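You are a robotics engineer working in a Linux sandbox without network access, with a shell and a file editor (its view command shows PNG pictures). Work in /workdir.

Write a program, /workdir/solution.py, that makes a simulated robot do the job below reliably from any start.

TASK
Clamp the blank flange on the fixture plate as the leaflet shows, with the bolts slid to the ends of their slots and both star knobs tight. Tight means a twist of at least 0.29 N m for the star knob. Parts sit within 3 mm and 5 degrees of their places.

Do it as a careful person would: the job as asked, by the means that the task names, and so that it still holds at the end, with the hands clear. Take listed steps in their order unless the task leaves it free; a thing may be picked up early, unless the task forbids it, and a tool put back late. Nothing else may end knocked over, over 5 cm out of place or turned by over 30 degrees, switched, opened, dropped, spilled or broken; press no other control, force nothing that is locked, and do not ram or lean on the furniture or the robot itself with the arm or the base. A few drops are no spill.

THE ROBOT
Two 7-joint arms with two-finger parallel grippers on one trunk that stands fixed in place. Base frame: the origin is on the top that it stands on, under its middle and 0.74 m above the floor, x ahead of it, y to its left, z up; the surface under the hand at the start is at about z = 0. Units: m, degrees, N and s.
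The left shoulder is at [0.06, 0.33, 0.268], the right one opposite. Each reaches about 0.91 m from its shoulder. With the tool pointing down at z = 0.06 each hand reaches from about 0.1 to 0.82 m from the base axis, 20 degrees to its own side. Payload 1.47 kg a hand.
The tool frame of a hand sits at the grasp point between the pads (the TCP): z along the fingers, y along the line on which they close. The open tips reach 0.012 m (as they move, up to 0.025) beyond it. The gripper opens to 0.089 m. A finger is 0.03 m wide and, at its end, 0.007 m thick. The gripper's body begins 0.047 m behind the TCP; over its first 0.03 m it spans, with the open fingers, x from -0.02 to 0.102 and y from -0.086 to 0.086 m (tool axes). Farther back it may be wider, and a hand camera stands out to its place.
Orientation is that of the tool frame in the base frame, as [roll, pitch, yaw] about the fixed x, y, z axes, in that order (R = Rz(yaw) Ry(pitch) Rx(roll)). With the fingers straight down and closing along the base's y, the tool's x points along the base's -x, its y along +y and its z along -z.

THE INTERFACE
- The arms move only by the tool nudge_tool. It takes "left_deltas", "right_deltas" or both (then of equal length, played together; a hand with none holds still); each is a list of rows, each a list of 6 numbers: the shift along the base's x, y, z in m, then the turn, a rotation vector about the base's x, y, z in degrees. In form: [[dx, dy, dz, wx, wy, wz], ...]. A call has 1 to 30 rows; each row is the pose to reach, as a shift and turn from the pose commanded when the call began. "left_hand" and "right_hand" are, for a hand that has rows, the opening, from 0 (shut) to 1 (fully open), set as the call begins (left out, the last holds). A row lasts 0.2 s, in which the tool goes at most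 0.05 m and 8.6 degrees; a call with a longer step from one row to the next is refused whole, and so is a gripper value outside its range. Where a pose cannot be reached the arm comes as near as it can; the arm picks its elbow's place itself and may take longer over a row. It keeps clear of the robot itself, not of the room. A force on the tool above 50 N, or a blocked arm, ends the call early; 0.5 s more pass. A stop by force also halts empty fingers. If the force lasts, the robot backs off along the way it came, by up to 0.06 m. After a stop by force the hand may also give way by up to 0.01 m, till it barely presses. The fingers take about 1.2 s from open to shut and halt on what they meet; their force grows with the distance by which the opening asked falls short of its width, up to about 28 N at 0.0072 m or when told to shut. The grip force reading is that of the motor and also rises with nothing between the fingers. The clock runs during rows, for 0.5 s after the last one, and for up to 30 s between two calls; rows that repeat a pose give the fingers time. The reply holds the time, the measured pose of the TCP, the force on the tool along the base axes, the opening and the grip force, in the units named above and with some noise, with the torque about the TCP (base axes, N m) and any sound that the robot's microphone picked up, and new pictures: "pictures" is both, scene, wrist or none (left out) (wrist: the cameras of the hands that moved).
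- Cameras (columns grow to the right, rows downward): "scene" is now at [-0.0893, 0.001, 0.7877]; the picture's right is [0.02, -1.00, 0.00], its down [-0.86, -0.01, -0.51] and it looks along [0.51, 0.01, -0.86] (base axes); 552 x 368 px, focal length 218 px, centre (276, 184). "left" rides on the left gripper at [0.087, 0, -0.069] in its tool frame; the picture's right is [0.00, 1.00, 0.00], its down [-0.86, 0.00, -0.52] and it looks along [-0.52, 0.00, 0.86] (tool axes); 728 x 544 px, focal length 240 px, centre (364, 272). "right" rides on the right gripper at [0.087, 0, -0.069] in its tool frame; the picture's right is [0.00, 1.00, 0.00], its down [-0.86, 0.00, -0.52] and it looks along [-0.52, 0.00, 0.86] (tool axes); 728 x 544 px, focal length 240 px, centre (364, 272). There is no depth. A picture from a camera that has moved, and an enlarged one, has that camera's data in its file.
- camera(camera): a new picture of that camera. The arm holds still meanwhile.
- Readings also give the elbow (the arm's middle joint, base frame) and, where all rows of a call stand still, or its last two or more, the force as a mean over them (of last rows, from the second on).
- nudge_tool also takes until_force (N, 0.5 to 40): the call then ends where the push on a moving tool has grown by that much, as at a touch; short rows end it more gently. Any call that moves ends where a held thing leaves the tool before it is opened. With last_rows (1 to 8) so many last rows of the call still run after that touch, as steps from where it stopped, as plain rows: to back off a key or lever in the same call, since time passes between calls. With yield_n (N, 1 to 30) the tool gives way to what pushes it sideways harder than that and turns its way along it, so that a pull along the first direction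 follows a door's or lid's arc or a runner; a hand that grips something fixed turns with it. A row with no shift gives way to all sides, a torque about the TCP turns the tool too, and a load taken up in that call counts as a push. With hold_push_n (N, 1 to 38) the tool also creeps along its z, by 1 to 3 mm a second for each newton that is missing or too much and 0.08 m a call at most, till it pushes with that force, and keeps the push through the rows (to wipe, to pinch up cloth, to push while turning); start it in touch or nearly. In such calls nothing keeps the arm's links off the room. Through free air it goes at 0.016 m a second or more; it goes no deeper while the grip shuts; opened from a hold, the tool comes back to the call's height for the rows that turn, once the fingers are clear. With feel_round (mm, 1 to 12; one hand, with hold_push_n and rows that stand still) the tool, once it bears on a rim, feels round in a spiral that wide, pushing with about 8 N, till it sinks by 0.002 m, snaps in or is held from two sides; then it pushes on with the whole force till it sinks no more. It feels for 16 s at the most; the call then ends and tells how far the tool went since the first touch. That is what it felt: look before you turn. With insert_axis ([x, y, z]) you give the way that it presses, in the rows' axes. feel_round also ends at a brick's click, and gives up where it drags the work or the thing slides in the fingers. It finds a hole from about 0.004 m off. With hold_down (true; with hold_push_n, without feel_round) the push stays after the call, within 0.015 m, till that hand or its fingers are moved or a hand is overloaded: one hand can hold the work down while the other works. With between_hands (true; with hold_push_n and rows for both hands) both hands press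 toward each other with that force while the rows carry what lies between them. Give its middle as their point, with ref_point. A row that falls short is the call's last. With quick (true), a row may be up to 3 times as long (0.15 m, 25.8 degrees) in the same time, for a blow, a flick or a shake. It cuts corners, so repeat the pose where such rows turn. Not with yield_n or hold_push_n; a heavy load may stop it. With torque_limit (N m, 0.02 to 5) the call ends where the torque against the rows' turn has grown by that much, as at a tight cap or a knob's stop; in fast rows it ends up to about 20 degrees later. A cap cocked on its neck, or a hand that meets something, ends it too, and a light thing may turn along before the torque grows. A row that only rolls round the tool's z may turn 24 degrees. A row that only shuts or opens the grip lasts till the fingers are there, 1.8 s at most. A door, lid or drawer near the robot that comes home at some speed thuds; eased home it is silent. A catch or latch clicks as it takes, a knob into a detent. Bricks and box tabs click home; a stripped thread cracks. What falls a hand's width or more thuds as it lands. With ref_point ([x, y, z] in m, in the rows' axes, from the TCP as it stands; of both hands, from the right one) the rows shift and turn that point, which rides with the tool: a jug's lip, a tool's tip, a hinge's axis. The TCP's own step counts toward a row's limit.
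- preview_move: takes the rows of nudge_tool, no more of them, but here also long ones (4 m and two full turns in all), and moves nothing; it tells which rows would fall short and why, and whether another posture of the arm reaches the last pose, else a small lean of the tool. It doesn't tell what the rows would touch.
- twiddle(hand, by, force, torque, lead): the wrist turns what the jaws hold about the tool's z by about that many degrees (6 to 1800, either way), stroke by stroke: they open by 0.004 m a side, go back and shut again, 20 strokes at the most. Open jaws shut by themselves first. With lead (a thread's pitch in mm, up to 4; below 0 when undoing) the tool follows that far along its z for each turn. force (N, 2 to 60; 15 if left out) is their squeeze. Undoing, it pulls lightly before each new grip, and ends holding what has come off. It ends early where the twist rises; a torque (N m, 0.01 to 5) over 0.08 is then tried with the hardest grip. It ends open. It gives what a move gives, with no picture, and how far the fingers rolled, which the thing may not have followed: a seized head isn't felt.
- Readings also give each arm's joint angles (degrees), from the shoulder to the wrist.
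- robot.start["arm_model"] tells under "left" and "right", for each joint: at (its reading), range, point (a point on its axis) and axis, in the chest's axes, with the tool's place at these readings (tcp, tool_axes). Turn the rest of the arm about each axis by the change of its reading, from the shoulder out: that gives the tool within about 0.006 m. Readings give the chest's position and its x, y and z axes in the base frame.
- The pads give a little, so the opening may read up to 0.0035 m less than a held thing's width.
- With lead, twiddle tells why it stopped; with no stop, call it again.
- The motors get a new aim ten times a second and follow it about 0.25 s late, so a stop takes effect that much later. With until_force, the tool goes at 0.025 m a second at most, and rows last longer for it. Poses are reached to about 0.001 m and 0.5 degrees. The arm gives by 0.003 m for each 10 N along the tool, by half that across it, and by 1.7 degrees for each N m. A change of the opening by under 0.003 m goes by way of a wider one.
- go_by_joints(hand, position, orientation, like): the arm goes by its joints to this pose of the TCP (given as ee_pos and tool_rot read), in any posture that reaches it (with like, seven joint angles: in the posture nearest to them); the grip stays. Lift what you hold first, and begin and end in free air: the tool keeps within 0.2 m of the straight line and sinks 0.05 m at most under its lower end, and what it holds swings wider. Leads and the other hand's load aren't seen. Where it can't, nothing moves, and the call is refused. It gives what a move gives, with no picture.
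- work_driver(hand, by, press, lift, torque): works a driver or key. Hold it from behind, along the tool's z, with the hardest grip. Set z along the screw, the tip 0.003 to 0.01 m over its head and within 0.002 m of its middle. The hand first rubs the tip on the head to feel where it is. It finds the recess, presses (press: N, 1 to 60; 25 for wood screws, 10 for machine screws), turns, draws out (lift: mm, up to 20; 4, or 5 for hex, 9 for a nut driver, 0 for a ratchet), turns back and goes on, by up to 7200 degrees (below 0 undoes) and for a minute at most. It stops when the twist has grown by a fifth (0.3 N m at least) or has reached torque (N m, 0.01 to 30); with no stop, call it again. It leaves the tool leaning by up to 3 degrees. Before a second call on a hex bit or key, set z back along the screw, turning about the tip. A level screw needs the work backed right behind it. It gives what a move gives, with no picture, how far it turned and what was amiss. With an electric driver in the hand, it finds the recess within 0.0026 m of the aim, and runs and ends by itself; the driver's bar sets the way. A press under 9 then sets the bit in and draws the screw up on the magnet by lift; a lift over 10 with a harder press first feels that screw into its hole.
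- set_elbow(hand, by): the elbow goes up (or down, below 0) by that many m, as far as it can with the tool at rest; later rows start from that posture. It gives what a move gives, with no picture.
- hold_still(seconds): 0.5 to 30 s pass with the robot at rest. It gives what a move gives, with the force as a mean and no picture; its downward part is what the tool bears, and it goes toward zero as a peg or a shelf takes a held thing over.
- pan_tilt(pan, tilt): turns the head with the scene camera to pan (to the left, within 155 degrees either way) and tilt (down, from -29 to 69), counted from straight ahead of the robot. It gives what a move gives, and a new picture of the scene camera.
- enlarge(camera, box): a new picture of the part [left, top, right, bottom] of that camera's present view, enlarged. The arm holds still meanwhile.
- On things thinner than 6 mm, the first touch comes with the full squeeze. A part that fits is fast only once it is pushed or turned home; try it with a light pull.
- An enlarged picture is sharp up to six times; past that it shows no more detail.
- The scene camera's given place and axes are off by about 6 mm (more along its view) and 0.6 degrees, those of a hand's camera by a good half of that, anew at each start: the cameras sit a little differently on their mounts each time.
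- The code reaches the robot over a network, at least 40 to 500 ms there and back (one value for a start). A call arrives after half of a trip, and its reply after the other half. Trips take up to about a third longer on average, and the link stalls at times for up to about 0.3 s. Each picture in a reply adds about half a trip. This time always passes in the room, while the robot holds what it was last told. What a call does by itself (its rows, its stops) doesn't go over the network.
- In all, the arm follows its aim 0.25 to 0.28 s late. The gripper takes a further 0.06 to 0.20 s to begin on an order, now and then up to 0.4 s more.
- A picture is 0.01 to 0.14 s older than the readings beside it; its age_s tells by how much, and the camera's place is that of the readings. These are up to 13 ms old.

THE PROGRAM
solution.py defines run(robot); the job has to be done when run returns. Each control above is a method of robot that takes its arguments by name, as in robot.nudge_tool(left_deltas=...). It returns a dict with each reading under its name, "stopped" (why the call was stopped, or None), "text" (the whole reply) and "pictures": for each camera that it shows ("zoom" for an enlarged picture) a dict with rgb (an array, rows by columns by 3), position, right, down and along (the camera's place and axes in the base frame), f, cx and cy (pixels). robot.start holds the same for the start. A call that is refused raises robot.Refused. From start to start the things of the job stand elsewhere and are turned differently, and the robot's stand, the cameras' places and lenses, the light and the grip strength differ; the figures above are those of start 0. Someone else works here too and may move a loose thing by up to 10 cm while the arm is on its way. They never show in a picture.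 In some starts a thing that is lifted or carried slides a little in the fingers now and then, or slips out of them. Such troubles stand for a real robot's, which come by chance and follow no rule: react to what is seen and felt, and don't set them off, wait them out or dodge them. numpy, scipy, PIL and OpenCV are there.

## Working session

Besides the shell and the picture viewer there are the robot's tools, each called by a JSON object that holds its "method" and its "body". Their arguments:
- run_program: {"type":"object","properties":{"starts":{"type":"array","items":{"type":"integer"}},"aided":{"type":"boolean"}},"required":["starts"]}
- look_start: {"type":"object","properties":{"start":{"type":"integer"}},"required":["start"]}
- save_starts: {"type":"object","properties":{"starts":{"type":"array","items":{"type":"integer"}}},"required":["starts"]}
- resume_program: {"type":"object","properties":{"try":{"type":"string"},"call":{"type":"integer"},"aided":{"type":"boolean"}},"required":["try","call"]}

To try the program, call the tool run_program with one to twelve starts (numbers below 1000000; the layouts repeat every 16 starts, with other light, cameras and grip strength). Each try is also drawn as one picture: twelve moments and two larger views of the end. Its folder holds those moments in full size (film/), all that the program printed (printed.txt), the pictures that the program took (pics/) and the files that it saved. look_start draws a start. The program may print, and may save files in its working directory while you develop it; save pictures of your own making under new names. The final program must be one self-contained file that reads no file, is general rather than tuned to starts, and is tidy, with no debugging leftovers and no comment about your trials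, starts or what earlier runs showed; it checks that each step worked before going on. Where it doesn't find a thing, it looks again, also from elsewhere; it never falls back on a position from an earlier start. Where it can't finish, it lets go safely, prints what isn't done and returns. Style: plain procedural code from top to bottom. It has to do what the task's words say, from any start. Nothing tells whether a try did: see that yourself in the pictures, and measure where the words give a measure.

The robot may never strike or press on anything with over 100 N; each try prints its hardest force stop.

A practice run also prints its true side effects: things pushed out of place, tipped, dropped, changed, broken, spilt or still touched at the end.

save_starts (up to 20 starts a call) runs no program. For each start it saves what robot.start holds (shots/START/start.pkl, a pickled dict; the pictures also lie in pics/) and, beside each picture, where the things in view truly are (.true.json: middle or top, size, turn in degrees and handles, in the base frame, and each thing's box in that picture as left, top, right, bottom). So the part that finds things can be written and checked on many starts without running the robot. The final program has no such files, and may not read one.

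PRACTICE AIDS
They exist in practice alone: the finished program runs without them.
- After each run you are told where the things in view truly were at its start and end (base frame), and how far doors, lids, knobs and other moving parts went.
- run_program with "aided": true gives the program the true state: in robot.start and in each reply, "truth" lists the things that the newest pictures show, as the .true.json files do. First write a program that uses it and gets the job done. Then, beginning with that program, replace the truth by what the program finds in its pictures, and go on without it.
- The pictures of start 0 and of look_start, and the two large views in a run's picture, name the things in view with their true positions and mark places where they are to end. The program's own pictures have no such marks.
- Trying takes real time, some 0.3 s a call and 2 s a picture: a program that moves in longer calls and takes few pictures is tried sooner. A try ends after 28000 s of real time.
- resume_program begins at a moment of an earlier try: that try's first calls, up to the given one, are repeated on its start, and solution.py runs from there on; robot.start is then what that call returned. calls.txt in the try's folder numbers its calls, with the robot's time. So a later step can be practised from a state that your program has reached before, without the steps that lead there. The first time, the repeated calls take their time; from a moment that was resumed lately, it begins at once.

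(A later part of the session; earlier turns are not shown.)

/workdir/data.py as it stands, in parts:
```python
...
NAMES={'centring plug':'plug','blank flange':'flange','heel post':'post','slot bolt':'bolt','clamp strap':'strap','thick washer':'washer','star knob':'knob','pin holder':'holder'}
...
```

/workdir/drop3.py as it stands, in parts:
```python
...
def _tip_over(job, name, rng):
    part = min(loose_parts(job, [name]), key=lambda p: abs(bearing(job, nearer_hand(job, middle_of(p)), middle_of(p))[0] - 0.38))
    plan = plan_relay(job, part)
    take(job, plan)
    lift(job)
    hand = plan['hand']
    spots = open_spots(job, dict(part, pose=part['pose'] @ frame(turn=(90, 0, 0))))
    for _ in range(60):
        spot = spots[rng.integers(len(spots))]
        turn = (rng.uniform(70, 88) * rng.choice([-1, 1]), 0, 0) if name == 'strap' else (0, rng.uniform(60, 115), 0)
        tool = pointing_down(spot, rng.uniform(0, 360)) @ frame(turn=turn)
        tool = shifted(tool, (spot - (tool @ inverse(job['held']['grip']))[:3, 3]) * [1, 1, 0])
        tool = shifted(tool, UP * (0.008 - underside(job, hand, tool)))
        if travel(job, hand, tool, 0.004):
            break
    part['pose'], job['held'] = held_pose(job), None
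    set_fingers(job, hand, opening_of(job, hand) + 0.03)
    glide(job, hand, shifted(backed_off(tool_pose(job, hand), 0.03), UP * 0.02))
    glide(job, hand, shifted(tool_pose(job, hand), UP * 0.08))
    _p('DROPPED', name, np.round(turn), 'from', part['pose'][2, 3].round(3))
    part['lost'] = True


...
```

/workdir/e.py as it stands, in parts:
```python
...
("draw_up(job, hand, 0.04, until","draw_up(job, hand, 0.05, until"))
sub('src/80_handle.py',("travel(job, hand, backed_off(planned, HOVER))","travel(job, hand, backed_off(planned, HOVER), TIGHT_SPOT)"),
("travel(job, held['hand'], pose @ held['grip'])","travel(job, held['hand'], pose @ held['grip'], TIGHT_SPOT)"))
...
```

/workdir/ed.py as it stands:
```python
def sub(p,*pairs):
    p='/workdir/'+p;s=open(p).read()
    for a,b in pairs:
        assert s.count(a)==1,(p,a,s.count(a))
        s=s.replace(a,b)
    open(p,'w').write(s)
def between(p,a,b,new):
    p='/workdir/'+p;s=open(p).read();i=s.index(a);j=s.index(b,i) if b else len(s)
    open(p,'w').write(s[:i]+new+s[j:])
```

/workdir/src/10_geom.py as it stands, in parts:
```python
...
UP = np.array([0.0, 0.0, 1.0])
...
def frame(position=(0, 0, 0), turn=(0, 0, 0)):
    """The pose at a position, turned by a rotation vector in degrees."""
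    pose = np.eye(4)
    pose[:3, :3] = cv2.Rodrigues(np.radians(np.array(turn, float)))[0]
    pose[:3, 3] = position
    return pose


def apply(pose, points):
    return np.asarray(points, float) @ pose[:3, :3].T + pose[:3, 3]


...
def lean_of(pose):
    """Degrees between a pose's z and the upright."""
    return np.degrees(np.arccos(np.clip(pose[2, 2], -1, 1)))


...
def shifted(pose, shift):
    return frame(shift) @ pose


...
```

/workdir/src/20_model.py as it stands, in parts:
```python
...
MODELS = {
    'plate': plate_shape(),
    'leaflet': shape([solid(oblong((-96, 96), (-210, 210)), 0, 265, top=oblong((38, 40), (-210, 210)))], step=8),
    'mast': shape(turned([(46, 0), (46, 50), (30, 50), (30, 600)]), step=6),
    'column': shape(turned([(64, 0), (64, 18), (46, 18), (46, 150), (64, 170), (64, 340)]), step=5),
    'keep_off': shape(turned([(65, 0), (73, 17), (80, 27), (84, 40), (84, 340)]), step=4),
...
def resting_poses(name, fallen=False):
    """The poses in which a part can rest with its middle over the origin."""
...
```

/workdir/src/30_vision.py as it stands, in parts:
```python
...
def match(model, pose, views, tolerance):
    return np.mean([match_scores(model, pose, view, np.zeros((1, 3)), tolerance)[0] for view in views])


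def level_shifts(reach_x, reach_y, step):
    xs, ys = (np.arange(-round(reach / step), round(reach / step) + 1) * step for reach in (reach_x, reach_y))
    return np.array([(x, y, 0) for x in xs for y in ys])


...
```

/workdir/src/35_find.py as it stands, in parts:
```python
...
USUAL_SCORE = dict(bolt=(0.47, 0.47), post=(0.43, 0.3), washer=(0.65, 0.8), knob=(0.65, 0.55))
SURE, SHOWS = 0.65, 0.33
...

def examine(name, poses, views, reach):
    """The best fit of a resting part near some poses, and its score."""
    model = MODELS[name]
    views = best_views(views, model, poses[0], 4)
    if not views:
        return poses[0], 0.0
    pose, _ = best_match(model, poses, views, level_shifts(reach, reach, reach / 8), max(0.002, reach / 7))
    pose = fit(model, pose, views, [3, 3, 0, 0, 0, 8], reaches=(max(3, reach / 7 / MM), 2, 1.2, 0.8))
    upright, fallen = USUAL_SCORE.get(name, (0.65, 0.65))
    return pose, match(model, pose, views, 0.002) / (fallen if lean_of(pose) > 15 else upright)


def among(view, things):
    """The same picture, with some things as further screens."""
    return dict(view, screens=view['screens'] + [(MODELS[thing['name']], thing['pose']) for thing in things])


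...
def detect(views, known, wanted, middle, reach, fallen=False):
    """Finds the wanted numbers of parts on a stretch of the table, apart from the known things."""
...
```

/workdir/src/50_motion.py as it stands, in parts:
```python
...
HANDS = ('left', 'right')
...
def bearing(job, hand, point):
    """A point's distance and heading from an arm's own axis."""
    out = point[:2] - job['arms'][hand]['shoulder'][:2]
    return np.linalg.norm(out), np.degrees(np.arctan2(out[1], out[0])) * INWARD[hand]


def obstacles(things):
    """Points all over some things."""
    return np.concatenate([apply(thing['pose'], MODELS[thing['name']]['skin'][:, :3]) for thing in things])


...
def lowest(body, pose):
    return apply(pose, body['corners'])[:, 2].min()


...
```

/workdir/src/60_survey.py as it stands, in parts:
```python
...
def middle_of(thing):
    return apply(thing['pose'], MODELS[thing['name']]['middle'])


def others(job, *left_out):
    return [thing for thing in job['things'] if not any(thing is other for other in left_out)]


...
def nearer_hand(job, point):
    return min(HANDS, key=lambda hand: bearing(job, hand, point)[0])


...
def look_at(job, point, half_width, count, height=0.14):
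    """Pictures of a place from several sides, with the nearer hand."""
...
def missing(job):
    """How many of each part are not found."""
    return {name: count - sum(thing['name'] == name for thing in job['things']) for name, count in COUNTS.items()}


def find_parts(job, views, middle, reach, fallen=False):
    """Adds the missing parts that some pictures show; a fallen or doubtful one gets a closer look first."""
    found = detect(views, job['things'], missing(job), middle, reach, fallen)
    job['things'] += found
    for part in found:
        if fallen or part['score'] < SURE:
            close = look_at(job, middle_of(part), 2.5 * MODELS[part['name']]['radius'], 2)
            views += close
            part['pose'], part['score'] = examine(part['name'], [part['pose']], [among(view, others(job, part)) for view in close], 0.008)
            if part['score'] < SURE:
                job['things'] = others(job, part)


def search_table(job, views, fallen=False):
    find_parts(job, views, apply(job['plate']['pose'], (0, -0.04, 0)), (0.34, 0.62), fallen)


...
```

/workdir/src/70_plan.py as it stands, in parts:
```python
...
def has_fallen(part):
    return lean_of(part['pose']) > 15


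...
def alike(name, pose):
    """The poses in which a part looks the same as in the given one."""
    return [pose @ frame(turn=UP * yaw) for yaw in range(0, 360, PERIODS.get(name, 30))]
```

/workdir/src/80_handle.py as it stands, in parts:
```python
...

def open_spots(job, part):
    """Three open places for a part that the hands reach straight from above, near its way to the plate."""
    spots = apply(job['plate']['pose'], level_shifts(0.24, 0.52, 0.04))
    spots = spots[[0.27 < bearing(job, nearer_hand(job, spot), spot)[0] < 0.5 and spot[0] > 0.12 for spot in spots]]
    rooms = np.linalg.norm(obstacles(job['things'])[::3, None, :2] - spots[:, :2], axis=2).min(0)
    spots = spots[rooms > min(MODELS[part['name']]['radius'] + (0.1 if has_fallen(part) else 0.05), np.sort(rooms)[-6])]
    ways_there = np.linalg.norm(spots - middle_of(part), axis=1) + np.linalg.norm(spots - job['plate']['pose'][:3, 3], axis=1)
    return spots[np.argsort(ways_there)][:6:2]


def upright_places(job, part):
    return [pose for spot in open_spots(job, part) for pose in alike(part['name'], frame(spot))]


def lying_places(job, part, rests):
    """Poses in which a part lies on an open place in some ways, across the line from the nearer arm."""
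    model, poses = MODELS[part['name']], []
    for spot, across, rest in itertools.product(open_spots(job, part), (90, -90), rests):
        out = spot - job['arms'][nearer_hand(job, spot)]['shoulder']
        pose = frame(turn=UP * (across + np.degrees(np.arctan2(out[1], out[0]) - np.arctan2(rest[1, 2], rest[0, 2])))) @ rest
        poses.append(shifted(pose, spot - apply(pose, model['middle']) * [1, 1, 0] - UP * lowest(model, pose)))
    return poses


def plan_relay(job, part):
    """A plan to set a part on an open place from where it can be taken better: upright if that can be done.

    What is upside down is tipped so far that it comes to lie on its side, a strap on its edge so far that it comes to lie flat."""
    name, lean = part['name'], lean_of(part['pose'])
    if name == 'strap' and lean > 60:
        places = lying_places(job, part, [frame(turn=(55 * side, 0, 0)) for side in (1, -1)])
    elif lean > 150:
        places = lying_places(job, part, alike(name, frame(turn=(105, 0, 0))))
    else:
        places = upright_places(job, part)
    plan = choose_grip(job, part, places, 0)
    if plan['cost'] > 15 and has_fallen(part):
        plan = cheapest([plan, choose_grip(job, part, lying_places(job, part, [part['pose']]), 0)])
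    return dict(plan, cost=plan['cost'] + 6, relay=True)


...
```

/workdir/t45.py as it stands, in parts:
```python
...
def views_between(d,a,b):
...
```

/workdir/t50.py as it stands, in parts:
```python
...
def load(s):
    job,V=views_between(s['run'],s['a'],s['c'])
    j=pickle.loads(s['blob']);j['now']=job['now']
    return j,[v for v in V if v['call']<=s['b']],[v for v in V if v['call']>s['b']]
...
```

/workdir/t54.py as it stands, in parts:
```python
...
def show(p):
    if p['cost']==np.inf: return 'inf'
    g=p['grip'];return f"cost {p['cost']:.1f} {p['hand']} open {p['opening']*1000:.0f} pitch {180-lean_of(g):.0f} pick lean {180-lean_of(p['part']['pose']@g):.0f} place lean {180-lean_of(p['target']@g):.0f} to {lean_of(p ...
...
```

```bash
cd /workdir; grep -B9 -A3 "raises" runs/031_start3111/debug.txt | cut -c1-170; echo; grep -B9 -A3 "raises" runs/031_start3116/debug.txt | head -20| cut -c1-170; grep -h "detect knob\|search_plate" runs/031_start31*/debug.txt | cut -c1-80 | tr '\n' ';'
```

```text
[194] DROPPED knob [ 0. 97.  0.] from 0.026
[201] detect nothing
[201] detect knob(0.585,0.327,90) 0.75
[206] find_again last [0.5391 0.2909 0.0257]
[206] relay left cost 16.2 width 0.049600000000000005 pick lean 30 to 0
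[210] confirm True 1.14 moved [-0.1  0.2  0. ] err [-0.1  0.1  0.2] yaw -0.1 tilt 90.0/90
[214] take width 0.0495 z 0.0325 F [0.3 0.3 0.5]
[216] measure_hold change [0.3 0.  0.6] [0.  3.1 0. ] err [-0.4  0.7  0.6] yaw -0.1 tilt 86.9/90
[217]    stop go_by_joints {'hand': 'left'} stopped (left hand): the held thing left the tool; the commanded pose is now the measured one []
[217] check_hold raises Trouble the knob is not where it was
[225] detect knob(0.633,0.281,0) 0.43
[230] detect knob(0.630,0.282,180) 1.42
[235] find_again last [0.6023 0.3072 0.1163]
--
[306] feel_down z 0.0244 F [ 0.9  0.8 -0.2] True
[307] take width 0.028 z 0.0253 F [ 1.6 -1.   0.4]
[309] measure_hold change [-1.4 -0.1  0.7] [-0.   0.3 -0. ] err [-0.5 -0.1 -0.3] yaw 0.4 tilt 0.2/0
[315] DROPPED strap [76.  0.  0.] from 0.05
[323] detect strap(0.304,-0.580,0) 0.51
[328] detect strap(0.308,-0.590,90) 1.07
[333] find_again last [ 0.301  -0.5494  0.0498]
[333] relay right cost 10.3 width 0.014 pick lean 0 to 55
[337] confirm True 1.22 moved [-3.9 13.5 -0. ] err [-0.5  0.4 -0. ] yaw -0.2 tilt 90.0/90
[337] take raises Trouble the strap has shifted
[337] relay right cost 10.3 width 0.014 pick lean 0 to 55
[341] confirm True 1.25 moved [-0.  -0.2  0. ] err [-0.5  0.2 -0. ] yaw -0.1 tilt 90.0/90
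[345] take width 0.014 z 0.0387 F [-0.6  0.8 -0.1]
--
[508] measure_hold change [-0.2 -0.   3.5] [ 0.   2.8 -0. ] err [ 0.4 -0.5 -0.3] yaw -0.4 tilt 87.3/88
[510] measure_hold change [-0.  -0.  -0.2] [ 0.  -0.2  0. ] err [ 0.2 -0.6 -0.1] yaw 0.5 tilt 90.1/91
[511] push_to left [-1.1  0.1 -5.1] F [-0.1  0.4 -1.8] stop
[521] detect nothing
[521] detect plug(0.329,-0.529,90) 0.80
[526] find_again last [ 0.3282 -0.5295  0.0147]
[526] relay right cost 13.4 width 0.0294 pick lean 60 to 0
[530] confirm True 0.92 moved [ 0.1 -0.  -0. ] err [ 0.2 -0.2 -0.3] yaw 0.2 tilt 90.0/90
[534] take width 0.0291 z 0.0304 F [-0.4  0.1 -0.1]
[535] check_hold raises Trouble the plug is not where it was
[535] measure_hold raises Trouble the plug is not where it was
[536]    stop go_by_joints {'hand': 'right'} stopped (right hand): the held thing left the tool; the commanded pose is now the measured one []
[544] detect nothing
[544] detect plug(0.339,-0.516,90) 0.78

[127]    REFUSED go_by_joints right [ 0.492 -0.563  0.172] [-47.  65.   0.  46.  42. 134. 130.] it found no way there; nothing moved
[128]    REFUSED go_by_joints right [ 0.492 -0.563  0.172] [-47.  65.   0.  46.  42. 134. 130.] it found no way there; nothing moved
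[129]    REFUSED go_by_joints right [ 0.492 -0.563  0.172] [-47.  65.   0.  46.  42. 134. 130.] it found no way there; nothing moved
[134] DROPPED strap [-76.   0.   0.] from 0.049
[142] detect strap(0.506,-0.479,0) 1.16
[142] find_again last [ 0.5006 -0.4694  0.0491]
[142] STORY strap upright
[142] ===== knob 1 t 347.2
[147] confirm False 0.02 moved [0. 0. 0.] err [ 59.4 -20.   -0.4] yaw -1.6 tilt 0.0/0
[147] take raises Trouble the knob is not where it was
[155] detect knob(0.266,0.473,0) 0.99
[155] find_again last [0.3394 0.449  0.    ]
[155] STORY knob upright
--
[398] measure_hold change [-0.   0.  -0.1] [0.  0.1 0. ] err [-0.1  1.1  0.2] yaw -0.4 tilt 0.4/0
[409] DROPPED plug [ 0. 83.  0.] from 0.067
[417] detect nothing
[417] detect plug(0.323,0.440,90) 0.89
[422] find_again last [0.3396 0.4906 0.0672]
[422] relay left cost 19.5 width 0.0294 pick lean 47 to 0
[79] detect knob(0.430,-0.460,90) 0.72;[136] detect knob(0.262,-0.402,0) 0.58;[141] detect knob(0.244,-0.408,56) 1.26;[176] detect knob(0.296,0.596,0) 0.44;[181] detect knob(0.310,0.582,56) 1.01;[213] detect knob(0.140,0.031,0) 1.23;[363] detect knob(0.273,0.669,0) 1.22;[410] detect knob(0.314,0.667,0) 0.48;[415] detect knob(0.313,0.663,180) 1.46;[446] detect knob(0.170,0.596,0) 0.51;[451] detect knob(0.151,0.603,56) 1.05;[484] detect knob(0.341,-0.369,0) 1.17;[632] detect knob(0.133,0.017,0) 0.51;[640] detect knob(0.129,0.019,180) 1.51;[678] detect knob(0.418,-0.461,0) 0.55;[683] detect knob(0.411,-0.480,56) 1.02;[714] detect knob(0.141,0.029,0) 1.22;[74] detect knob(0.550,-0.343,0) 1.13;[115] detect knob(0.554,-0.329,90) 0.78;[152] detect knob(0.207,0.696,90) 0.64;[189] detect knob(0.501,-0.311,0) 1.15;[209] detect knob(0.501,-0.310,0) 1.14;[250] detect knob(0.501,-0.316,56) 0.87;[285] detect knob(0.148,0.651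,0) 0.37;[290] detect knob(0.128,0.654,56) 1.04;[313] detect knob(0.131,0.658,56) 0.69;[346] detect knob(0.498,-0.309,0) 1.13;[437] detect knob(0.158,-0.063,0) 0.58;[91] detect knob(0.532,0.306,0) 1.09;[145] detect knob(0.335,0.304,0) 0.47;[150] detect knob(0.331,0.284,56) 1.08;[181] detect knob(0.539,0.289,0) 1.10;[201] detect knob(0.585,0.327,90) 0.75;[225] detect knob(0.633,0.281,0) 0.43;[230] detect knob(0.630,0.282,180) 1.42;[261] detect knob(0.342,0.278,0) 0.51;[266] detect knob(0.338,0.258,56) 0.99;[297] detect knob(0.539,0.290,0) 1.07;[386] detect knob(0.335,0.293,56) 0.86;[417] detect knob(0.539,0.290,0) 1.09;[603] detect knob(0.334,0.298,56) 0.85;[634] detect knob(0.539,0.291,0) 1.08;[79] detect knob(0.508,-0.516,56) 0.87;[113] detect knob(0.339,0.449,0) 1.11;[155] detect knob(0.266,0.473,0) 0.99;[178] detect knob(0.469,0.536,0) 0.46;[183] detect knob(0.465,0.537,180) 1.46;[214] detect knob(0.335,0.460,0) 0.45;[219] detect knob(0.326,0.479,56) 0.92;[250] detect knob(0.460,0.490,0) 1.10;[351] detect knob(0.329,0.462,0) 0.45;[356] detect knob(0.333,0.443,56) 1.05;[387] detect knob(0.499,0.490,0) 1.11;[470] detect knob(0.335,0.528,0) 0.43;[475] detect knob(0.332,0.526,180) 1.41;[506] detect knob(0.504,0.181,0) 0.48;[511] detect knob(0.511,0.201,56) 0.97;[542] detect knob(0.339,0.490,0) 1.11;
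```

```bash
cd /workdir; export OMP_NUM_THREADS=1; python3 - <<'E'
from ed import *
between('src/80_handle.py','def open_spots','def plan_relay','''def open_spots(job, part):
    """Open places that the hands reach straight from above: three near a part's way to the plate, and two wide ones on each side."""
    spots = apply(job['plate']['pose'], level_shifts(0.24, 0.52, 0.04))
    hands = np.array([nearer_hand(job, spot) for spot in spots])
    radii = np.array([bearing(job, hand, spot)[0] for hand, spot in zip(hands, spots)])
    rooms = np.linalg.norm(obstacles(job['things'])[::3, None, :2] - spots[:, :2], axis=2).min(0)
    rooms[(radii < 0.27) | (radii > 0.5) | (spots[:, 0] < 0.12)] = -1
    near = spots[rooms > min(MODELS[part['name']]['radius'] + 0.05, np.sort(rooms)[-6])]
    ways_there = np.linalg.norm(near - middle_of(part), axis=1) + np.linalg.norm(near - job['plate']['pose'][:3, 3], axis=1)
    wide = [spots[np.argsort(abs(radii - 0.35) / 2 - rooms + (hands != hand))][:4:3] for hand in HANDS]
    return near[np.argsort(ways_there)][:6:2], np.concatenate(wide)


def upright_places(job, part):
    near, wide = open_spots(job, part)
    return [pose for spot in (np.r_[near, wide] if has_fallen(part) else near) for pose in alike(part['name'], frame(spot))]


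def lying_places(job, part, rests):
    """Poses in which a part lies on a wide open place in some ways, across the line from the nearer arm."""
    model, (_, wide), poses = MODELS[part['name']], open_spots(job, part), []
    for spot, across, rest in itertools.product(wide, (90, -90), rests):
        out = spot - job['arms'][nearer_hand(job, spot)]['shoulder']
        pose = frame(turn=UP * (across + np.degrees(np.arctan2(out[1], out[0]) - np.arctan2(rest[1, 2], rest[0, 2])))) @ rest
        poses.append(shifted(pose, spot - apply(pose, model['middle']) * [1, 1, 0] - UP * lowest(model, pose)))
    return poses


''')
sub('drop3.py',("spots = open_spots(job, dict(part, pose=part['pose'] @ frame(turn=(90, 0, 0))))","spots = np.concatenate(open_spots(job, part))"))
E
cat > t59.py <<'E'
from t54 import *
for d,name,a,b in (('runs/031_start3101','knob',80,84),('runs/031_start3116','plug',443,447),('runs/031_start3106','knob',438,442)):
    job,V=views_between(d,a,b)
    T=[t for v in V for t in v['truth'] if NAMES.get(t['name'])==name and t['tilt']>30][-1];print(T)
    mine=[t for t in job['things'] if t['name']==name];gone=min(mine,key=lambda p: abs(bearing(job, nearer_hand(job, middle_of(p)), middle_of(p))[0] - 0.38))
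    job['things']=others(job,gone);V=[among(v,job['things']) for v in V];c=np.array(T['centre'])*[1,1,0]
    print('upright score',examine(name,[shifted(p,c) for p in resting_poses(name)],V,0.016)[1])
    pose,s=examine(name,[shifted(p,c) for p in resting_poses(name,True)],V,0.008)
    part=dict(name=name,pose=pose);job['things'].append(part);job['refused']=[]
    print(s,lean_of(pose),open_spots(job,part));t=time.time();print(show(plan_relay(job,part)),time.time()-t)
E
python3 t59.py; for n in knob; do grep -h -A1 "plan_step" runs/02[5-8]_*/debug.txt >/dev/null; done; python3 - <<'E'
import glob,re,collections
S=collections.defaultdict(list)
for f in glob.glob('/workdir/runs/02[5-8]_*/debug.txt'):
    cur=None;prev=''
    for l in open(f):
        m=re.search(r'===== (\w+)',l)
        if m:cur=m[1]
        m=re.search(r'confirm True ([\d.]+).*tilt 0.0/0',l)
        if m and 'measure_on_plate' not in prev:S[cur].append(float(m[1]))
        prev=l
for k,v in S.items(): print(k,len(v),sorted(v)[:8])
E
```

```text
{'name': 'star knob', 'centre': [0.421, -0.472, 0.023], 'size': [0.05, 0.045, 0.03], 'yaw': 143.0, 'tilt': 90, 'foot_top_z': [0.0, 0.045]}
upright score 0.32917979420750315
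0.8914006450823939 90.00000065690655 (array([[ 0.3806, -0.3696,  0.    ],
       [ 0.3406, -0.3696,  0.    ],
       [ 0.5406, -0.4095,  0.    ]]), array([[ 0.1397,  0.5902, -0.    ],
       [ 0.1797,  0.5902, -0.    ],
       [ 0.3806, -0.3696,  0.    ],
       [ 0.4206, -0.3696,  0.    ]]))
cost 11.4 right open 64 pitch 30 pick lean 60 place lean 30 to 0 tcp [ 0.  7. 35.] 0.6460220813751221
{'name': 'centring plug', 'centre': [0.32, 0.371, 0.015], 'size': [0.03, 0.03, 0.046], 'yaw': -23.0, 'tilt': 90, 'foot_top_z': [-0.001, 0.031]}
upright score 0.3099834442798368
0.9582533978687435 89.99999995011001 (array([[ 0.4199,  0.2103, -0.    ],
       [ 0.3396,  0.4902,  0.    ],
       [ 0.3796,  0.4903,  0.    ]]), array([[ 0.3796,  0.4903,  0.    ],
       [ 0.2996,  0.4902,  0.    ],
       [ 0.3406, -0.5498, -0.    ],
       [ 0.3006, -0.5498, -0.    ]]))
inf 4.723688840866089
{'name': 'star knob', 'centre': [0.151, -0.063, 0.018], 'size': [0.05, 0.045, 0.03], 'yaw': -85.0, 'tilt': 56, 'foot_top_z': [-0.009, 0.045]}
upright score 0.5963523723457775
1.2570657642045167 55.99999914575915 (array([[ 0.1401,  0.0503,  0.    ],
       [ 0.3   , -0.1099,  0.    ],
       [ 0.42  , -0.0699,  0.    ]]), array([[ 0.1404,  0.6103, -0.    ],
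       [ 0.2604,  0.6102, -0.    ],
       [ 0.4998, -0.35  ,  0.    ],
       [ 0.4198, -0.3499,  0.    ]]))
cost 7.7 left open 64 pitch 0 pick lean 56 place lean 0 to 0 tcp [-0.  0. 37.] 0.4482614994049072
bolt 68 [1.02, 1.02, 1.13, 1.13, 1.15, 1.15, 1.15, 1.15]
post 67 [0.78, 0.88, 1.18, 1.2, 1.25, 1.26, 1.26, 1.26]
plug 32 [0.93, 0.95, 0.95, 0.96, 0.97, 0.98, 1.05, 1.07]
flange 34 [1.27, 1.28, 1.28, 1.29, 1.3, 1.3, 1.31, 1.31]
strap 66 [1.09, 1.09, 1.13, 1.14, 1.16, 1.17, 1.17, 1.18]
washer 73 [1.0, 1.06, 1.06, 1.13, 1.14, 1.19, 1.22, 1.25]
knob 78 [0.83, 0.84, 0.85, 0.85, 0.86, 0.86, 0.86, 0.87]
```

```bash
cd /workdir; export OMP_NUM_THREADS=1; python3 - <<'E'
from ed import *
between('src/60_survey.py','def find_parts','def search_table','''def find_parts(job, views, middle, reach, fallen=False):
    """Adds the missing parts that some pictures show; a fallen or doubtful one gets a closer look first."""
    found = detect(views, job['things'], missing(job), middle, reach, fallen)
    job['things'] += found
    for part in found:
        if fallen or part['score'] < SURE:
            close = look_at(job, middle_of(part), 2.5 * MODELS[part['name']]['radius'], 2)
            views += close
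            part['pose'], part['score'] = best_rest(part['name'], middle_of(part), [among(view, others(job, part)) for view in close])
            if part['score'] < SURE:
                job['things'] = others(job, part)


''')
sub('src/35_find.py',('''def among(view''','''def best_rest(name, middle, views):
    """The way in which a part rests on the table near a place, upright or fallen, and its score."""
    choices = [[shifted(pose, middle * [1, 1, 0]) for pose in resting_poses(name, fallen)] for fallen in (False, True)]
    return max((examine(name, poses, views, 0.016) for poses in choices if poses), key=lambda found: found[1] * usual_score(name, found[0]))


def among(view'''),
("""    upright, fallen = USUAL_SCORE.get(name, (0.65, 0.65))
    return pose, match(model, pose, views, 0.002) / (fallen if lean_of(pose) > 15 else upright)
""","""    return pose, match(model, pose, views, 0.002) / usual_score(name, pose)
"""),
('''def examine(name''','''def usual_score(name, pose):
    upright, fallen = USUAL_SCORE.get(name, (0.65, 0.65))
    return fallen if lean_of(pose) > 15 else upright


def examine(name'''))
E
cat > t60.py <<'E'
from t45 import *
import re
for d in sorted(glob.glob('runs/02[5-9]_start*')+glob.glob('runs/031_*'))[int(sys.argv[1])::2]:
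    try: log=pickle.load(open(d+'/log.pkl','rb'))
    except Exception: continue
    snaps=pickle.load(open(d+'/snap.pkl','rb'));first=snaps[0][0]
    for line in open(d+'/debug.txt'):
        m=re.match(r'\[(\d+)\] detect (.*)',line)
        if not m: continue
        n=int(m[1]);F=[f for f in re.findall(r'(\w+)\(([-\d.]+),([-\d.]+),(\d+)\) ([\d.]+)',m[2]) if f[3]!='0' or float(f[4])<0.65]
        if not F or (d.endswith('3010') and n>750): continue
        name,x,y,lean,sc=F[0]
        calls=[k for k in range(n+1,min(n+14,len(log))) if log[k][0]=='enlarge'][:2]
        if not calls: continue
        import data
        if n<first:
            import t45;orig=t45.job_at;t45.job_at=lambda d,a:orig(d,first);job,V=views_between(d,calls[0],calls[-1]);t45.job_at=orig
        else: job,V=views_between(d,calls[0],calls[-1])
        c=np.array([float(x),float(y),0])
        T=[t for v in V for t in v['truth'] or [] if NAMES.get(t['name'])==name and np.linalg.norm((t['centre']-c)[:2])<0.04 and t['centre'][2]<0.042]
        known=[t for t in job['things'] if not(t['name']==name and T and not any(t is s for s in job['seated'].values()))]
        V=[among(v,known) for v in V]
        if T and lean!='0': c=np.array(T[0]['centre'])*[1,1,0]+[0.003,-0.003,0]
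        t=time.time();pose,s=best_rest(name,c,V)
        tt=T[0]['tilt'] if T else None
        ok=(s>=SURE and T and min(abs(lean_of(pose)-tt),abs(180-lean_of(pose)-tt) if name in('washer','strap') else 99)<10) or (not T and s<SURE)
        print('ok ' if ok else 'BAD',d[5:],n,name,lean,sc,'true',tt,f'-> {lean_of(pose):.0f} {s:.2f}',f"err {np.linalg.norm(apply(pose,MODELS[name]['middle'])-T[0]['centre'])*1000:.1f}" if T else '',f'{time.time()-t:.0f}s',flush=True)
E
(python3 t60.py 0 > a.txt 2>&1 &) ; timeout 560 python3 t60.py 1 > b.txt 2>&1; sleep 10; cat a.txt b.txt | sort | awk '{print}' | cut -c1-110
```

```text
BAD 027_start1037 131 post 90 0.66 true 90 -> 0 0.00 err 8.5 0s
BAD 029_start3017 144 post 90 0.77 true None -> 0 0.66  2s
BAD 029_start3017 576 washer 90 0.68 true None -> 0 0.86  1s
BAD 029_start3019 531 washer 90 0.74 true None -> 90 0.69  2s
BAD 029_start3020 470 washer 90 0.42 true None -> 0 1.00  1s
BAD 029_start3020 552 washer 90 0.54 true None -> 0 0.74  1s
BAD 029_start3022 523 washer 90 0.75 true None -> 0 0.81  1s
BAD 029_start3022 542 washer 90 1.15 true None -> 0 0.79  1s
BAD 029_start3022 565 washer 90 1.20 true None -> 0 0.73  1s
BAD 029_start3023 391 washer 90 0.63 true None -> 0 0.65  2s
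ok  025_start1023 51 post 0 0.58 true 0 -> 0 1.39 err 1.0 2s
ok  027_start1028 50 post 0 0.55 true 0 -> 0 1.07 err 0.9 1s
ok  027_start1031 147 post 90 0.55 true 90 -> 90 1.15 err 1.3 1s
ok  027_start1034 138 post 0 0.41 true None -> 90 0.57  1s
ok  027_start1034 144 post 90 0.61 true 90 -> 90 1.13 err 0.6 2s
ok  027_start1037 126 post 0 0.49 true 90 -> 90 1.06 err 0.9 1s
ok  027_start1037 203 post 0 0.36 true None -> 0 0.53  2s
ok  027_start1037 208 post 90 0.53 true 90 -> 90 0.88 err 1.0 2s
ok  027_start1037 241 post 90 0.56 true 90 -> 90 0.82 err 1.0 1s
ok  027_start1037 288 post 90 0.66 true 90 -> 90 1.65 err 3.1 1s
ok  027_start1037 345 post 0 0.41 true 90 -> 90 1.12 err 1.0 1s
ok  027_start1037 350 post 90 0.79 true 90 -> 90 0.80 err 0.6 2s
ok  028_start2057 139 post 0 0.64 true None -> 0 0.34  1s
ok  028_start2057 144 post 90 1.17 true 90 -> 90 1.16 err 0.4 2s
ok  029_start3008 734 knob 58 0.40 true 90 -> 90 0.89 err 1.0 2s
ok  029_start3008 810 knob 58 0.36 true 90 -> 90 0.93 err 0.9 2s
ok  029_start3010 590 washer 90 1.58 true None -> 90 0.01  2s
ok  029_start3010 740 knob 58 0.77 true 56 -> 56 1.18 err 0.3 2s
ok  029_start3013 481 washer 90 0.59 true None -> 90 0.53  0s
ok  029_start3013 577 knob 0 0.57 true 180 -> 180 1.62 err 0.7 3s
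ok  029_start3013 584 knob 180 1.84 true 180 -> 180 1.67 err 0.7 2s
ok  029_start3017 136 post 0 0.40 true None -> 0 0.04  1s
ok  029_start3017 656 knob 0 0.46 true 180 -> 180 1.62 err 0.8 3s
ok  029_start3017 661 knob 180 1.75 true 180 -> 180 1.65 err 0.8 3s
ok  029_start3019 397 knob 0 0.48 true 180 -> 180 1.54 err 0.4 2s
ok  029_start3019 405 knob 180 1.64 true 180 -> 180 1.57 err 0.5 2s
ok  029_start3019 493 washer 90 0.67 true None -> 90 0.34  1s
ok  029_start3019 569 washer 90 0.78 true None -> 90 0.61  1s
ok  029_start3020 418 washer 90 0.42 true None -> 90 0.27  2s
ok  029_start3020 503 washer 90 0.56 true None -> 0 0.59  1s
ok  029_start3022 423 washer 90 0.73 true None -> 90 0.52  1s
ok  029_start3022 487 washer 90 0.77 true None -> 0 0.61  1s
ok  029_start3022 603 knob 0 0.53 true 180 -> 180 1.68 err 0.5 3s
ok  029_start3022 608 knob 180 1.79 true 180 -> 180 1.66 err 0.4 2s
ok  029_start3023 268 strap 90 0.45 true 0 -> 0 1.26 err 0.4 6s
ok  029_start3023 410 washer 90 1.02 true None -> 0 0.36  1s
ok  029_start3023 444 washer 90 0.63 true None -> 90 0.33  1s
ok  029_start3023 477 knob 0 0.51 true 180 -> 180 1.62 err 0.5 3s
ok  029_start3023 482 knob 180 1.79 true 180 -> 180 1.63 err 0.6 2s
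ok  031_start3101 136 knob 0 0.58 true 56 -> 56 1.25 err 0.6 3s
ok  031_start3101 141 knob 56 1.26 true 56 -> 56 1.23 err 0.5 3s
ok  031_start3101 176 knob 0 0.44 true 56 -> 56 1.10 err 0.4 2s
ok  031_start3101 181 knob 56 1.01 true 56 -> 56 1.10 err 0.4 2s
ok  031_start3101 410 knob 0 0.48 true 180 -> 180 1.61 err 0.8 2s
ok  031_start3101 415 knob 180 1.46 true 180 -> 180 1.62 err 0.9 3s
ok  031_start3101 446 knob 0 0.51 true 56 -> 56 1.22 err 0.2 3s
ok  031_start3101 451 knob 56 1.05 true 56 -> 56 1.22 err 0.2 2s
ok  031_start3101 507 plug 0 0.36 true 90 -> 90 0.86 err 0.7 1s
ok  031_start3101 512 plug 90 0.84 true 90 -> 90 0.89 err 0.5 2s
ok  031_start3101 632 knob 0 0.51 true 180 -> 180 1.64 err 0.4 3s
ok  031_start3101 640 knob 180 1.51 true 180 -> 180 1.64 err 0.4 3s
ok  031_start3101 678 knob 0 0.55 true 56 -> 56 1.14 err 0.4 2s
ok  031_start3101 683 knob 56 1.02 true 56 -> 56 1.14 err 0.5 3s
ok  031_start3101 79 knob 90 0.72 true 90 -> 90 0.90 err 0.8 2s
ok  031_start3106 115 knob 90 0.78 true 90 -> 90 0.85 err 1.1 3s
ok  031_start3106 152 knob 90 0.64 true 90 -> 90 0.83 err 1.3 3s
ok  031_start3106 250 knob 56 0.87 true 56 -> 56 1.15 err 0.4 2s
ok  031_start3106 285 knob 0 0.37 true 56 -> 56 1.18 err 0.5 3s
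ok  031_start3106 290 knob 56 1.04 true 56 -> 56 1.18 err 0.2 3s
ok  031_start3106 313 knob 56 0.69 true 56 -> 56 0.88 err 0.3 3s
ok  031_start3106 378 plug 90 0.99 true 90 -> 90 1.06 err 0.6 2s
ok  031_start3106 437 knob 0 0.58 true 56 -> 56 1.25 err 0.8 2s
ok  031_start3111 145 knob 0 0.47 true 56 -> 56 1.16 err 0.5 3s
ok  031_start3111 150 knob 56 1.08 true 56 -> 56 1.15 err 0.6 2s
ok  031_start3111 201 knob 90 0.75 true 90 -> 90 0.79 err 0.3 3s
ok  031_start3111 225 knob 0 0.43 true 180 -> 180 1.56 err 0.7 3s
ok  031_start3111 230 knob 180 1.42 true 180 -> 180 1.54 err 0.8 2s
ok  031_start3111 261 knob 0 0.51 true 56 -> 56 1.15 err 0.6 3s
ok  031_start3111 266 knob 56 0.99 true 56 -> 56 1.17 err 0.6 3s
ok  031_start3111 323 strap 0 0.51 true 90 -> 90 1.09 err 0.4 6s
ok  031_start3111 328 strap 90 1.07 true 90 -> 90 1.03 err 0.5 6s
ok  031_start3111 386 knob 56 0.86 true 56 -> 56 1.17 err 0.6 3s
ok  031_start3111 451 plug 90 0.84 true 90 -> 90 1.19 err 0.3 2s
ok  031_start3111 484 plug 90 0.80 true 90 -> 90 0.96 err 0.3 2s
ok  031_start3111 50 washer 0 0.59 true 0 -> 0 1.46 err 0.8 2s
ok  031_start3111 521 plug 90 0.80 true 90 -> 90 1.01 err 0.3 2s
ok  031_start3111 544 plug 90 0.78 true 90 -> 90 1.02 err 0.3 2s
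ok  031_start3111 603 knob 56 0.85 true 56 -> 56 1.17 err 0.4 2s
ok  031_start3116 178 knob 0 0.46 true 180 -> 180 1.60 err 0.6 3s
ok  031_start3116 183 knob 180 1.46 true 180 -> 180 1.60 err 0.6 2s
ok  031_start3116 214 knob 0 0.45 true 56 -> 56 1.09 err 0.4 3s
ok  031_start3116 219 knob 56 0.92 true 56 -> 56 1.09 err 0.5 3s
ok  031_start3116 276 strap 0 0.57 true 90 -> 90 1.18 err 0.3 6s
ok  031_start3116 281 strap 90 1.10 true 90 -> 90 1.17 err 0.2 6s
ok  031_start3116 351 knob 0 0.45 true 56 -> 56 1.15 err 0.3 3s
ok  031_start3116 356 knob 56 1.05 true 56 -> 56 1.14 err 0.4 3s
ok  031_start3116 417 plug 90 0.89 true 90 -> 90 1.08 err 0.3 2s
ok  031_start3116 442 plug 90 0.76 true 90 -> 90 0.96 err 0.6 2s
ok  031_start3116 470 knob 0 0.43 true 180 -> 180 1.56 err 0.7 3s
ok  031_start3116 475 knob 180 1.41 true 180 -> 180 1.54 err 0.7 2s
ok  031_start3116 506 knob 0 0.48 true 56 -> 56 1.18 err 0.6 3s
ok  031_start3116 511 knob 56 0.97 true 56 -> 56 1.19 err 0.6 3s
ok  031_start3116 79 knob 56 0.87 true 56 -> 56 1.15 err 0.5 3s
```

```bash
cd /workdir; cat src/35_find.py; cat t60.py; ps aux | grep python | head
```

```text
# ---------------------------------------------------------------- recognising

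# The match that a part usually reaches, upright and fallen, where that is not 0.65: shiny round
# parts show few of their edges, and a washer on its rim is easily taken for any straight line.
USUAL_SCORE = dict(bolt=(0.47, 0.47), post=(0.43, 0.3), washer=(0.65, 0.8), knob=(0.65, 0.55))
SURE, SHOWS = 0.65, 0.33


def calibrate(plate, views):
    """The plate's pose and both cameras' places on the hands, from hand pictures that show the plate."""
    model = MODELS['plate']

    def placed(values):
        return shifted(plate, np.r_[values[12:14] * MM, 0]) @ frame(turn=UP * values[14])

    def mounts(values):
        return {hand: MOUNT @ frame(errors[:3] * MM, errors[3:]) for hand, errors in zip(HANDS, values[:12].reshape(2, 6))}

    def corrected(values):
        mount = mounts(values)
        return [dict(view, pose=view['tool'] @ mount[view['hand']]) for view in views]

    def misses(values):
        pose = placed(values)
        return np.concatenate([((project(view, apply(pose, points)) - pixels) * normals).sum(1)
                               for view, (points, pixels, normals, _) in zip(corrected(values), found)])

    views = [view for view in views if in_sight(view, apply(plate, model['skin'][::10, :3])).mean() > 0.4]
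    guesses = [best_match(model, [plate], [view], level_shifts(0.036, 0.036, 0.003), 0.004)[0] for view in views]
    found = [nearest_edges(model, fit(model, guess, [view], [8, 8, 8, 1, 1, 1.5], reaches=(6, 4, 3)), view, 2 * MM)
             for guess, view in zip(guesses, views)]
    values, spreads = np.zeros(15), np.array([5, 5, 5, 0.6, 0.6, 0.6] * 2 + [20, 20, 2])
    for reach in (3, 2, 1.5, 1, 1):
        values = solve(misses, np.concatenate([edges[3] for edges in found]), 0.2 + reach / 4, values, spreads)
        found = [nearest_edges(model, placed(values), view, reach * MM) for view in corrected(values)]
    return placed(values), mounts(values), match(model, placed(values), corrected(values), 1.5 * MM)


def table_colour(views, plate):
    ground = apply(plate, level_shifts(0.2, 0.45, 0.02) + UP * MM)
    return np.median(np.concatenate([sample(view['image'], project(view, ground)[None])[0, in_sight(view, ground)] for view in views]), 0)


def colour_votes(views, cells):
    """For each colour and each cell of the table, how well the pictures agree that a thing of that colour is there."""
    votes, total = np.zeros((5, *cells.shape)), 0.0
    for view in views:
        seen = in_sight(view, cells.reshape(-1, 3) + UP * 0.012).reshape(cells.shape[:2])
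        weights = seen / ((cells - view['pose'][:3, 3]) ** 2).sum(2)
        total = total + weights
        for level, height in enumerate((0.008, 0.015, 0.03)):
            pixels = project(view, cells + UP * height)
            for colour, image in colours(view).items():
                votes[colour, ..., level] += sample(image, pixels) * weights / 255
    return votes.max(3) / (total + 1)


def share_seen(view, model, pose):
    """How much of the side of a model that faces a camera is in its picture."""
    skin = model['skin'][::1 + len(model['skin']) // 80]
    skin = skin[((apply(inverse(pose), view['pose'][:3, 3]) - skin[:, :3]) * skin[:, 3:6]).sum(1) > 0]
    return in_sight(view, apply(pose, skin[:, :3])).sum() / max(len(skin), 1)


def best_views(views, model, pose, count):
    """Pictures that show much of a model, from near and from different sides."""
    rays = np.array([view['pose'][:3, 3] - apply(pose, model['middle']) for view in views]).reshape(-1, 3)
    shares = np.array([share_seen(view, model, pose) for view in views])
    worths, chosen = (shares > 0.35) * shares ** 2 * [view['f'] for view in views] / np.linalg.norm(rays, axis=1), []
    while len(chosen) < count and worths.any():
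        best = worths.argmax()
        chosen.append(views[best])
        worths *= np.minimum(np.linalg.norm(unit(rays) - unit(rays[best]), axis=1) / 0.8, 1)
    return chosen


def usual_score(name, pose):
    upright, fallen = USUAL_SCORE.get(name, (0.65, 0.65))
    return fallen if lean_of(pose) > 15 else upright


def examine(name, poses, views, reach):
    """The best fit of a resting part near some poses, and its score."""
    model = MODELS[name]
    views = best_views(views, model, poses[0], 4)
    if not views:
        return poses[0], 0.0
    pose, _ = best_match(model, poses, views, level_shifts(reach, reach, reach / 8), max(0.002, reach / 7))
    pose = fit(model, pose, views, [3, 3, 0, 0, 0, 8], reaches=(max(3, reach / 7 / MM), 2, 1.2, 0.8))
    return pose, match(model, pose, views, 0.002) / usual_score(name, pose)


def best_rest(name, middle, views):
    """The way in which a part rests on the table near a place, upright or fallen, and its score."""
    choices = [[shifted(pose, middle * [1, 1, 0]) for pose in resting_poses(name, fallen)] for fallen in (False, True)]
    return max((examine(name, poses, views, 0.016) for poses in choices if poses), key=lambda found: found[1] * usual_score(name, found[0]))


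def among(view, things):
    """The same picture, with some things as further screens."""
    return dict(view, screens=view['screens'] + [(MODELS[thing['name']], thing['pose']) for thing in things])


def room_at(things, points):
    """How far each point is from the nearest thing."""
    return np.min([gaps(MODELS[thing['name']], apply(inverse(thing['pose']), points)) for thing in things], 0)


def has_room(things, part):
    """Whether a part can be where it seems to be, without standing in other things."""
    model = MODELS[part['name']]
    rooms = room_at(things, apply(part['pose'], np.r_[[model['middle']], model['skin'][:, :3]]))
    return rooms[0] > 0.003 and rooms.min() > -0.004


def ledges(things, views, colour):
    """Points some 24 mm apart on the open, level faces of some things, where the pictures show a colour over them."""
    points = np.concatenate([apply(thing['pose'], skin[skin[:, 5] > 0.99, :3]) for thing in things for skin in [MODELS[thing['name']]['skin']]])
    points = points[(room_at(things, points + UP * 0.004) > 0.003) & (colour_votes(views, points[None])[colour, 0] > 0.55)]
    return points[np.unique((points / (0.024, 0.024, 0.005)).round(), axis=0, return_index=True)[1]]


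def settle(model, pose, views):
    """Tips and shifts a model step by step to where the pictures show it best, since a dropped part may lean on something."""
    steps = np.array(list(itertools.product(range(-2, 3), repeat=3))) / 2
    for tolerance in np.repeat([0.004, 0.002, 0.001], 4):
        middle = frame(apply(pose, model['middle']))
        turns = np.r_[[0 * UP], np.eye(3), -np.eye(3)] * np.degrees(1.5 * tolerance / model['radius'])
        pose, score = best_match(model, [middle @ frame(turn=turn) @ inverse(middle) @ pose for turn in turns], views, steps * tolerance, tolerance)
    return pose, score


def detect(views, known, wanted, middle, reach, fallen=False):
    """Finds the wanted numbers of parts on a stretch of the table, apart from the known things."""
    views = [among(view, known) for view in views]
    cells = (level_shifts(*reach, 0.004) + middle * [1, 1, 0]).reshape(2 * round(reach[0] / 0.004) + 1, -1, 3)
    votes, found = colour_votes(views, cells), []
    for names in (('holder', 'flange', 'knob', 'plug', 'strap'), ('bolt', 'post', 'washer')):
        options = []
        for name in (name for name in names if wanted.get(name)):
            model, rests = MODELS[name], resting_poses(name, fallen)
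            size = np.hypot(*apply(rests[0], model['corners']).T[:2]).max()
            marked = votes[model['colour']] > 0.55
            marked[marked] = room_at(known + found, cells[marked] + UP * 0.007) > 0.003
            near, wide = (ndimage.gaussian_filter(marked * votes[model['colour']], size / scale) for scale in (0.009, 0.003))
            heat = near - wide
            peaks = (heat == ndimage.maximum_filter(heat, 7)) & (heat > 0.12)
            for seed in cells[peaks][np.argsort(-heat[peaks])[:16]]:
                pose, score = examine(name, [shifted(pose, seed) for pose in rests], views, max(0.016, size / 3))
                options.append(dict(name=name, pose=pose, score=score))
        for part in sorted(options, key=lambda part: -part['score']):
            needed = sum(other['name'] == part['name'] for other in found) < wanted[part['name']]
            if needed and part['score'] > 0.35 and has_room(known + found, part):
                found.append(part)
    return found
from t45 import *
import re
for d in sorted(glob.glob('runs/02[5-9]_start*')+glob.glob('runs/031_*'))[int(sys.argv[1])::2]:
    try: log=pickle.load(open(d+'/log.pkl','rb'))
    except Exception: continue
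    snaps=pickle.load(open(d+'/snap.pkl','rb'));first=snaps[0][0]
    for line in open(d+'/debug.txt'):
        m=re.match(r'\[(\d+)\] detect (.*)',line)
        if not m: continue
        n=int(m[1]);F=[f for f in re.findall(r'(\w+)\(([-\d.]+),([-\d.]+),(\d+)\) ([\d.]+)',m[2]) if f[3]!='0' or float(f[4])<0.65]
        if not F or (d.endswith('3010') and n>750): continue
        name,x,y,lean,sc=F[0]
        calls=[k for k in range(n+1,min(n+14,len(log))) if log[k][0]=='enlarge'][:2]
        if not calls: continue
        import data
        if n<first:
            import t45;orig=t45.job_at;t45.job_at=lambda d,a:orig(d,first);job,V=views_between(d,calls[0],calls[-1]);t45.job_at=orig
        else: job,V=views_between(d,calls[0],calls[-1])
        c=np.array([float(x),float(y),0])
        T=[t for v in V for t in v['truth'] or [] if NAMES.get(t['name'])==name and np.linalg.norm((t['centre']-c)[:2])<0.04 and t['centre'][2]<0.042]
        known=[t for t in job['things'] if not(t['name']==name and T and not any(t is s for s in job['seated'].values()))]
        V=[among(v,known) for v in V]
        if T and lean!='0': c=np.array(T[0]['centre'])*[1,1,0]+[0.003,-0.003,0]
        t=time.time();pose,s=best_rest(name,c,V)
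        tt=T[0]['tilt'] if T else None
        ok=(s>=SURE and T and min(abs(lean_of(pose)-tt),abs(180-lean_of(pose)-tt) if name in('washer','strap') else 99)<10) or (not T and s<SURE)
        print('ok ' if ok else 'BAD',d[5:],n,name,lean,sc,'true',tt,f'-> {lean_of(pose):.0f} {s:.2f}',f"err {np.linalg.norm(apply(pose,MODELS[name]['middle'])-T[0]['centre'])*1000:.1f}" if T else '',f'{time.time()-t:.0f}s',flush=True)
agent    24268  0.0  0.0   4320  2652 ?        S    06:32   0:00 grep python
```

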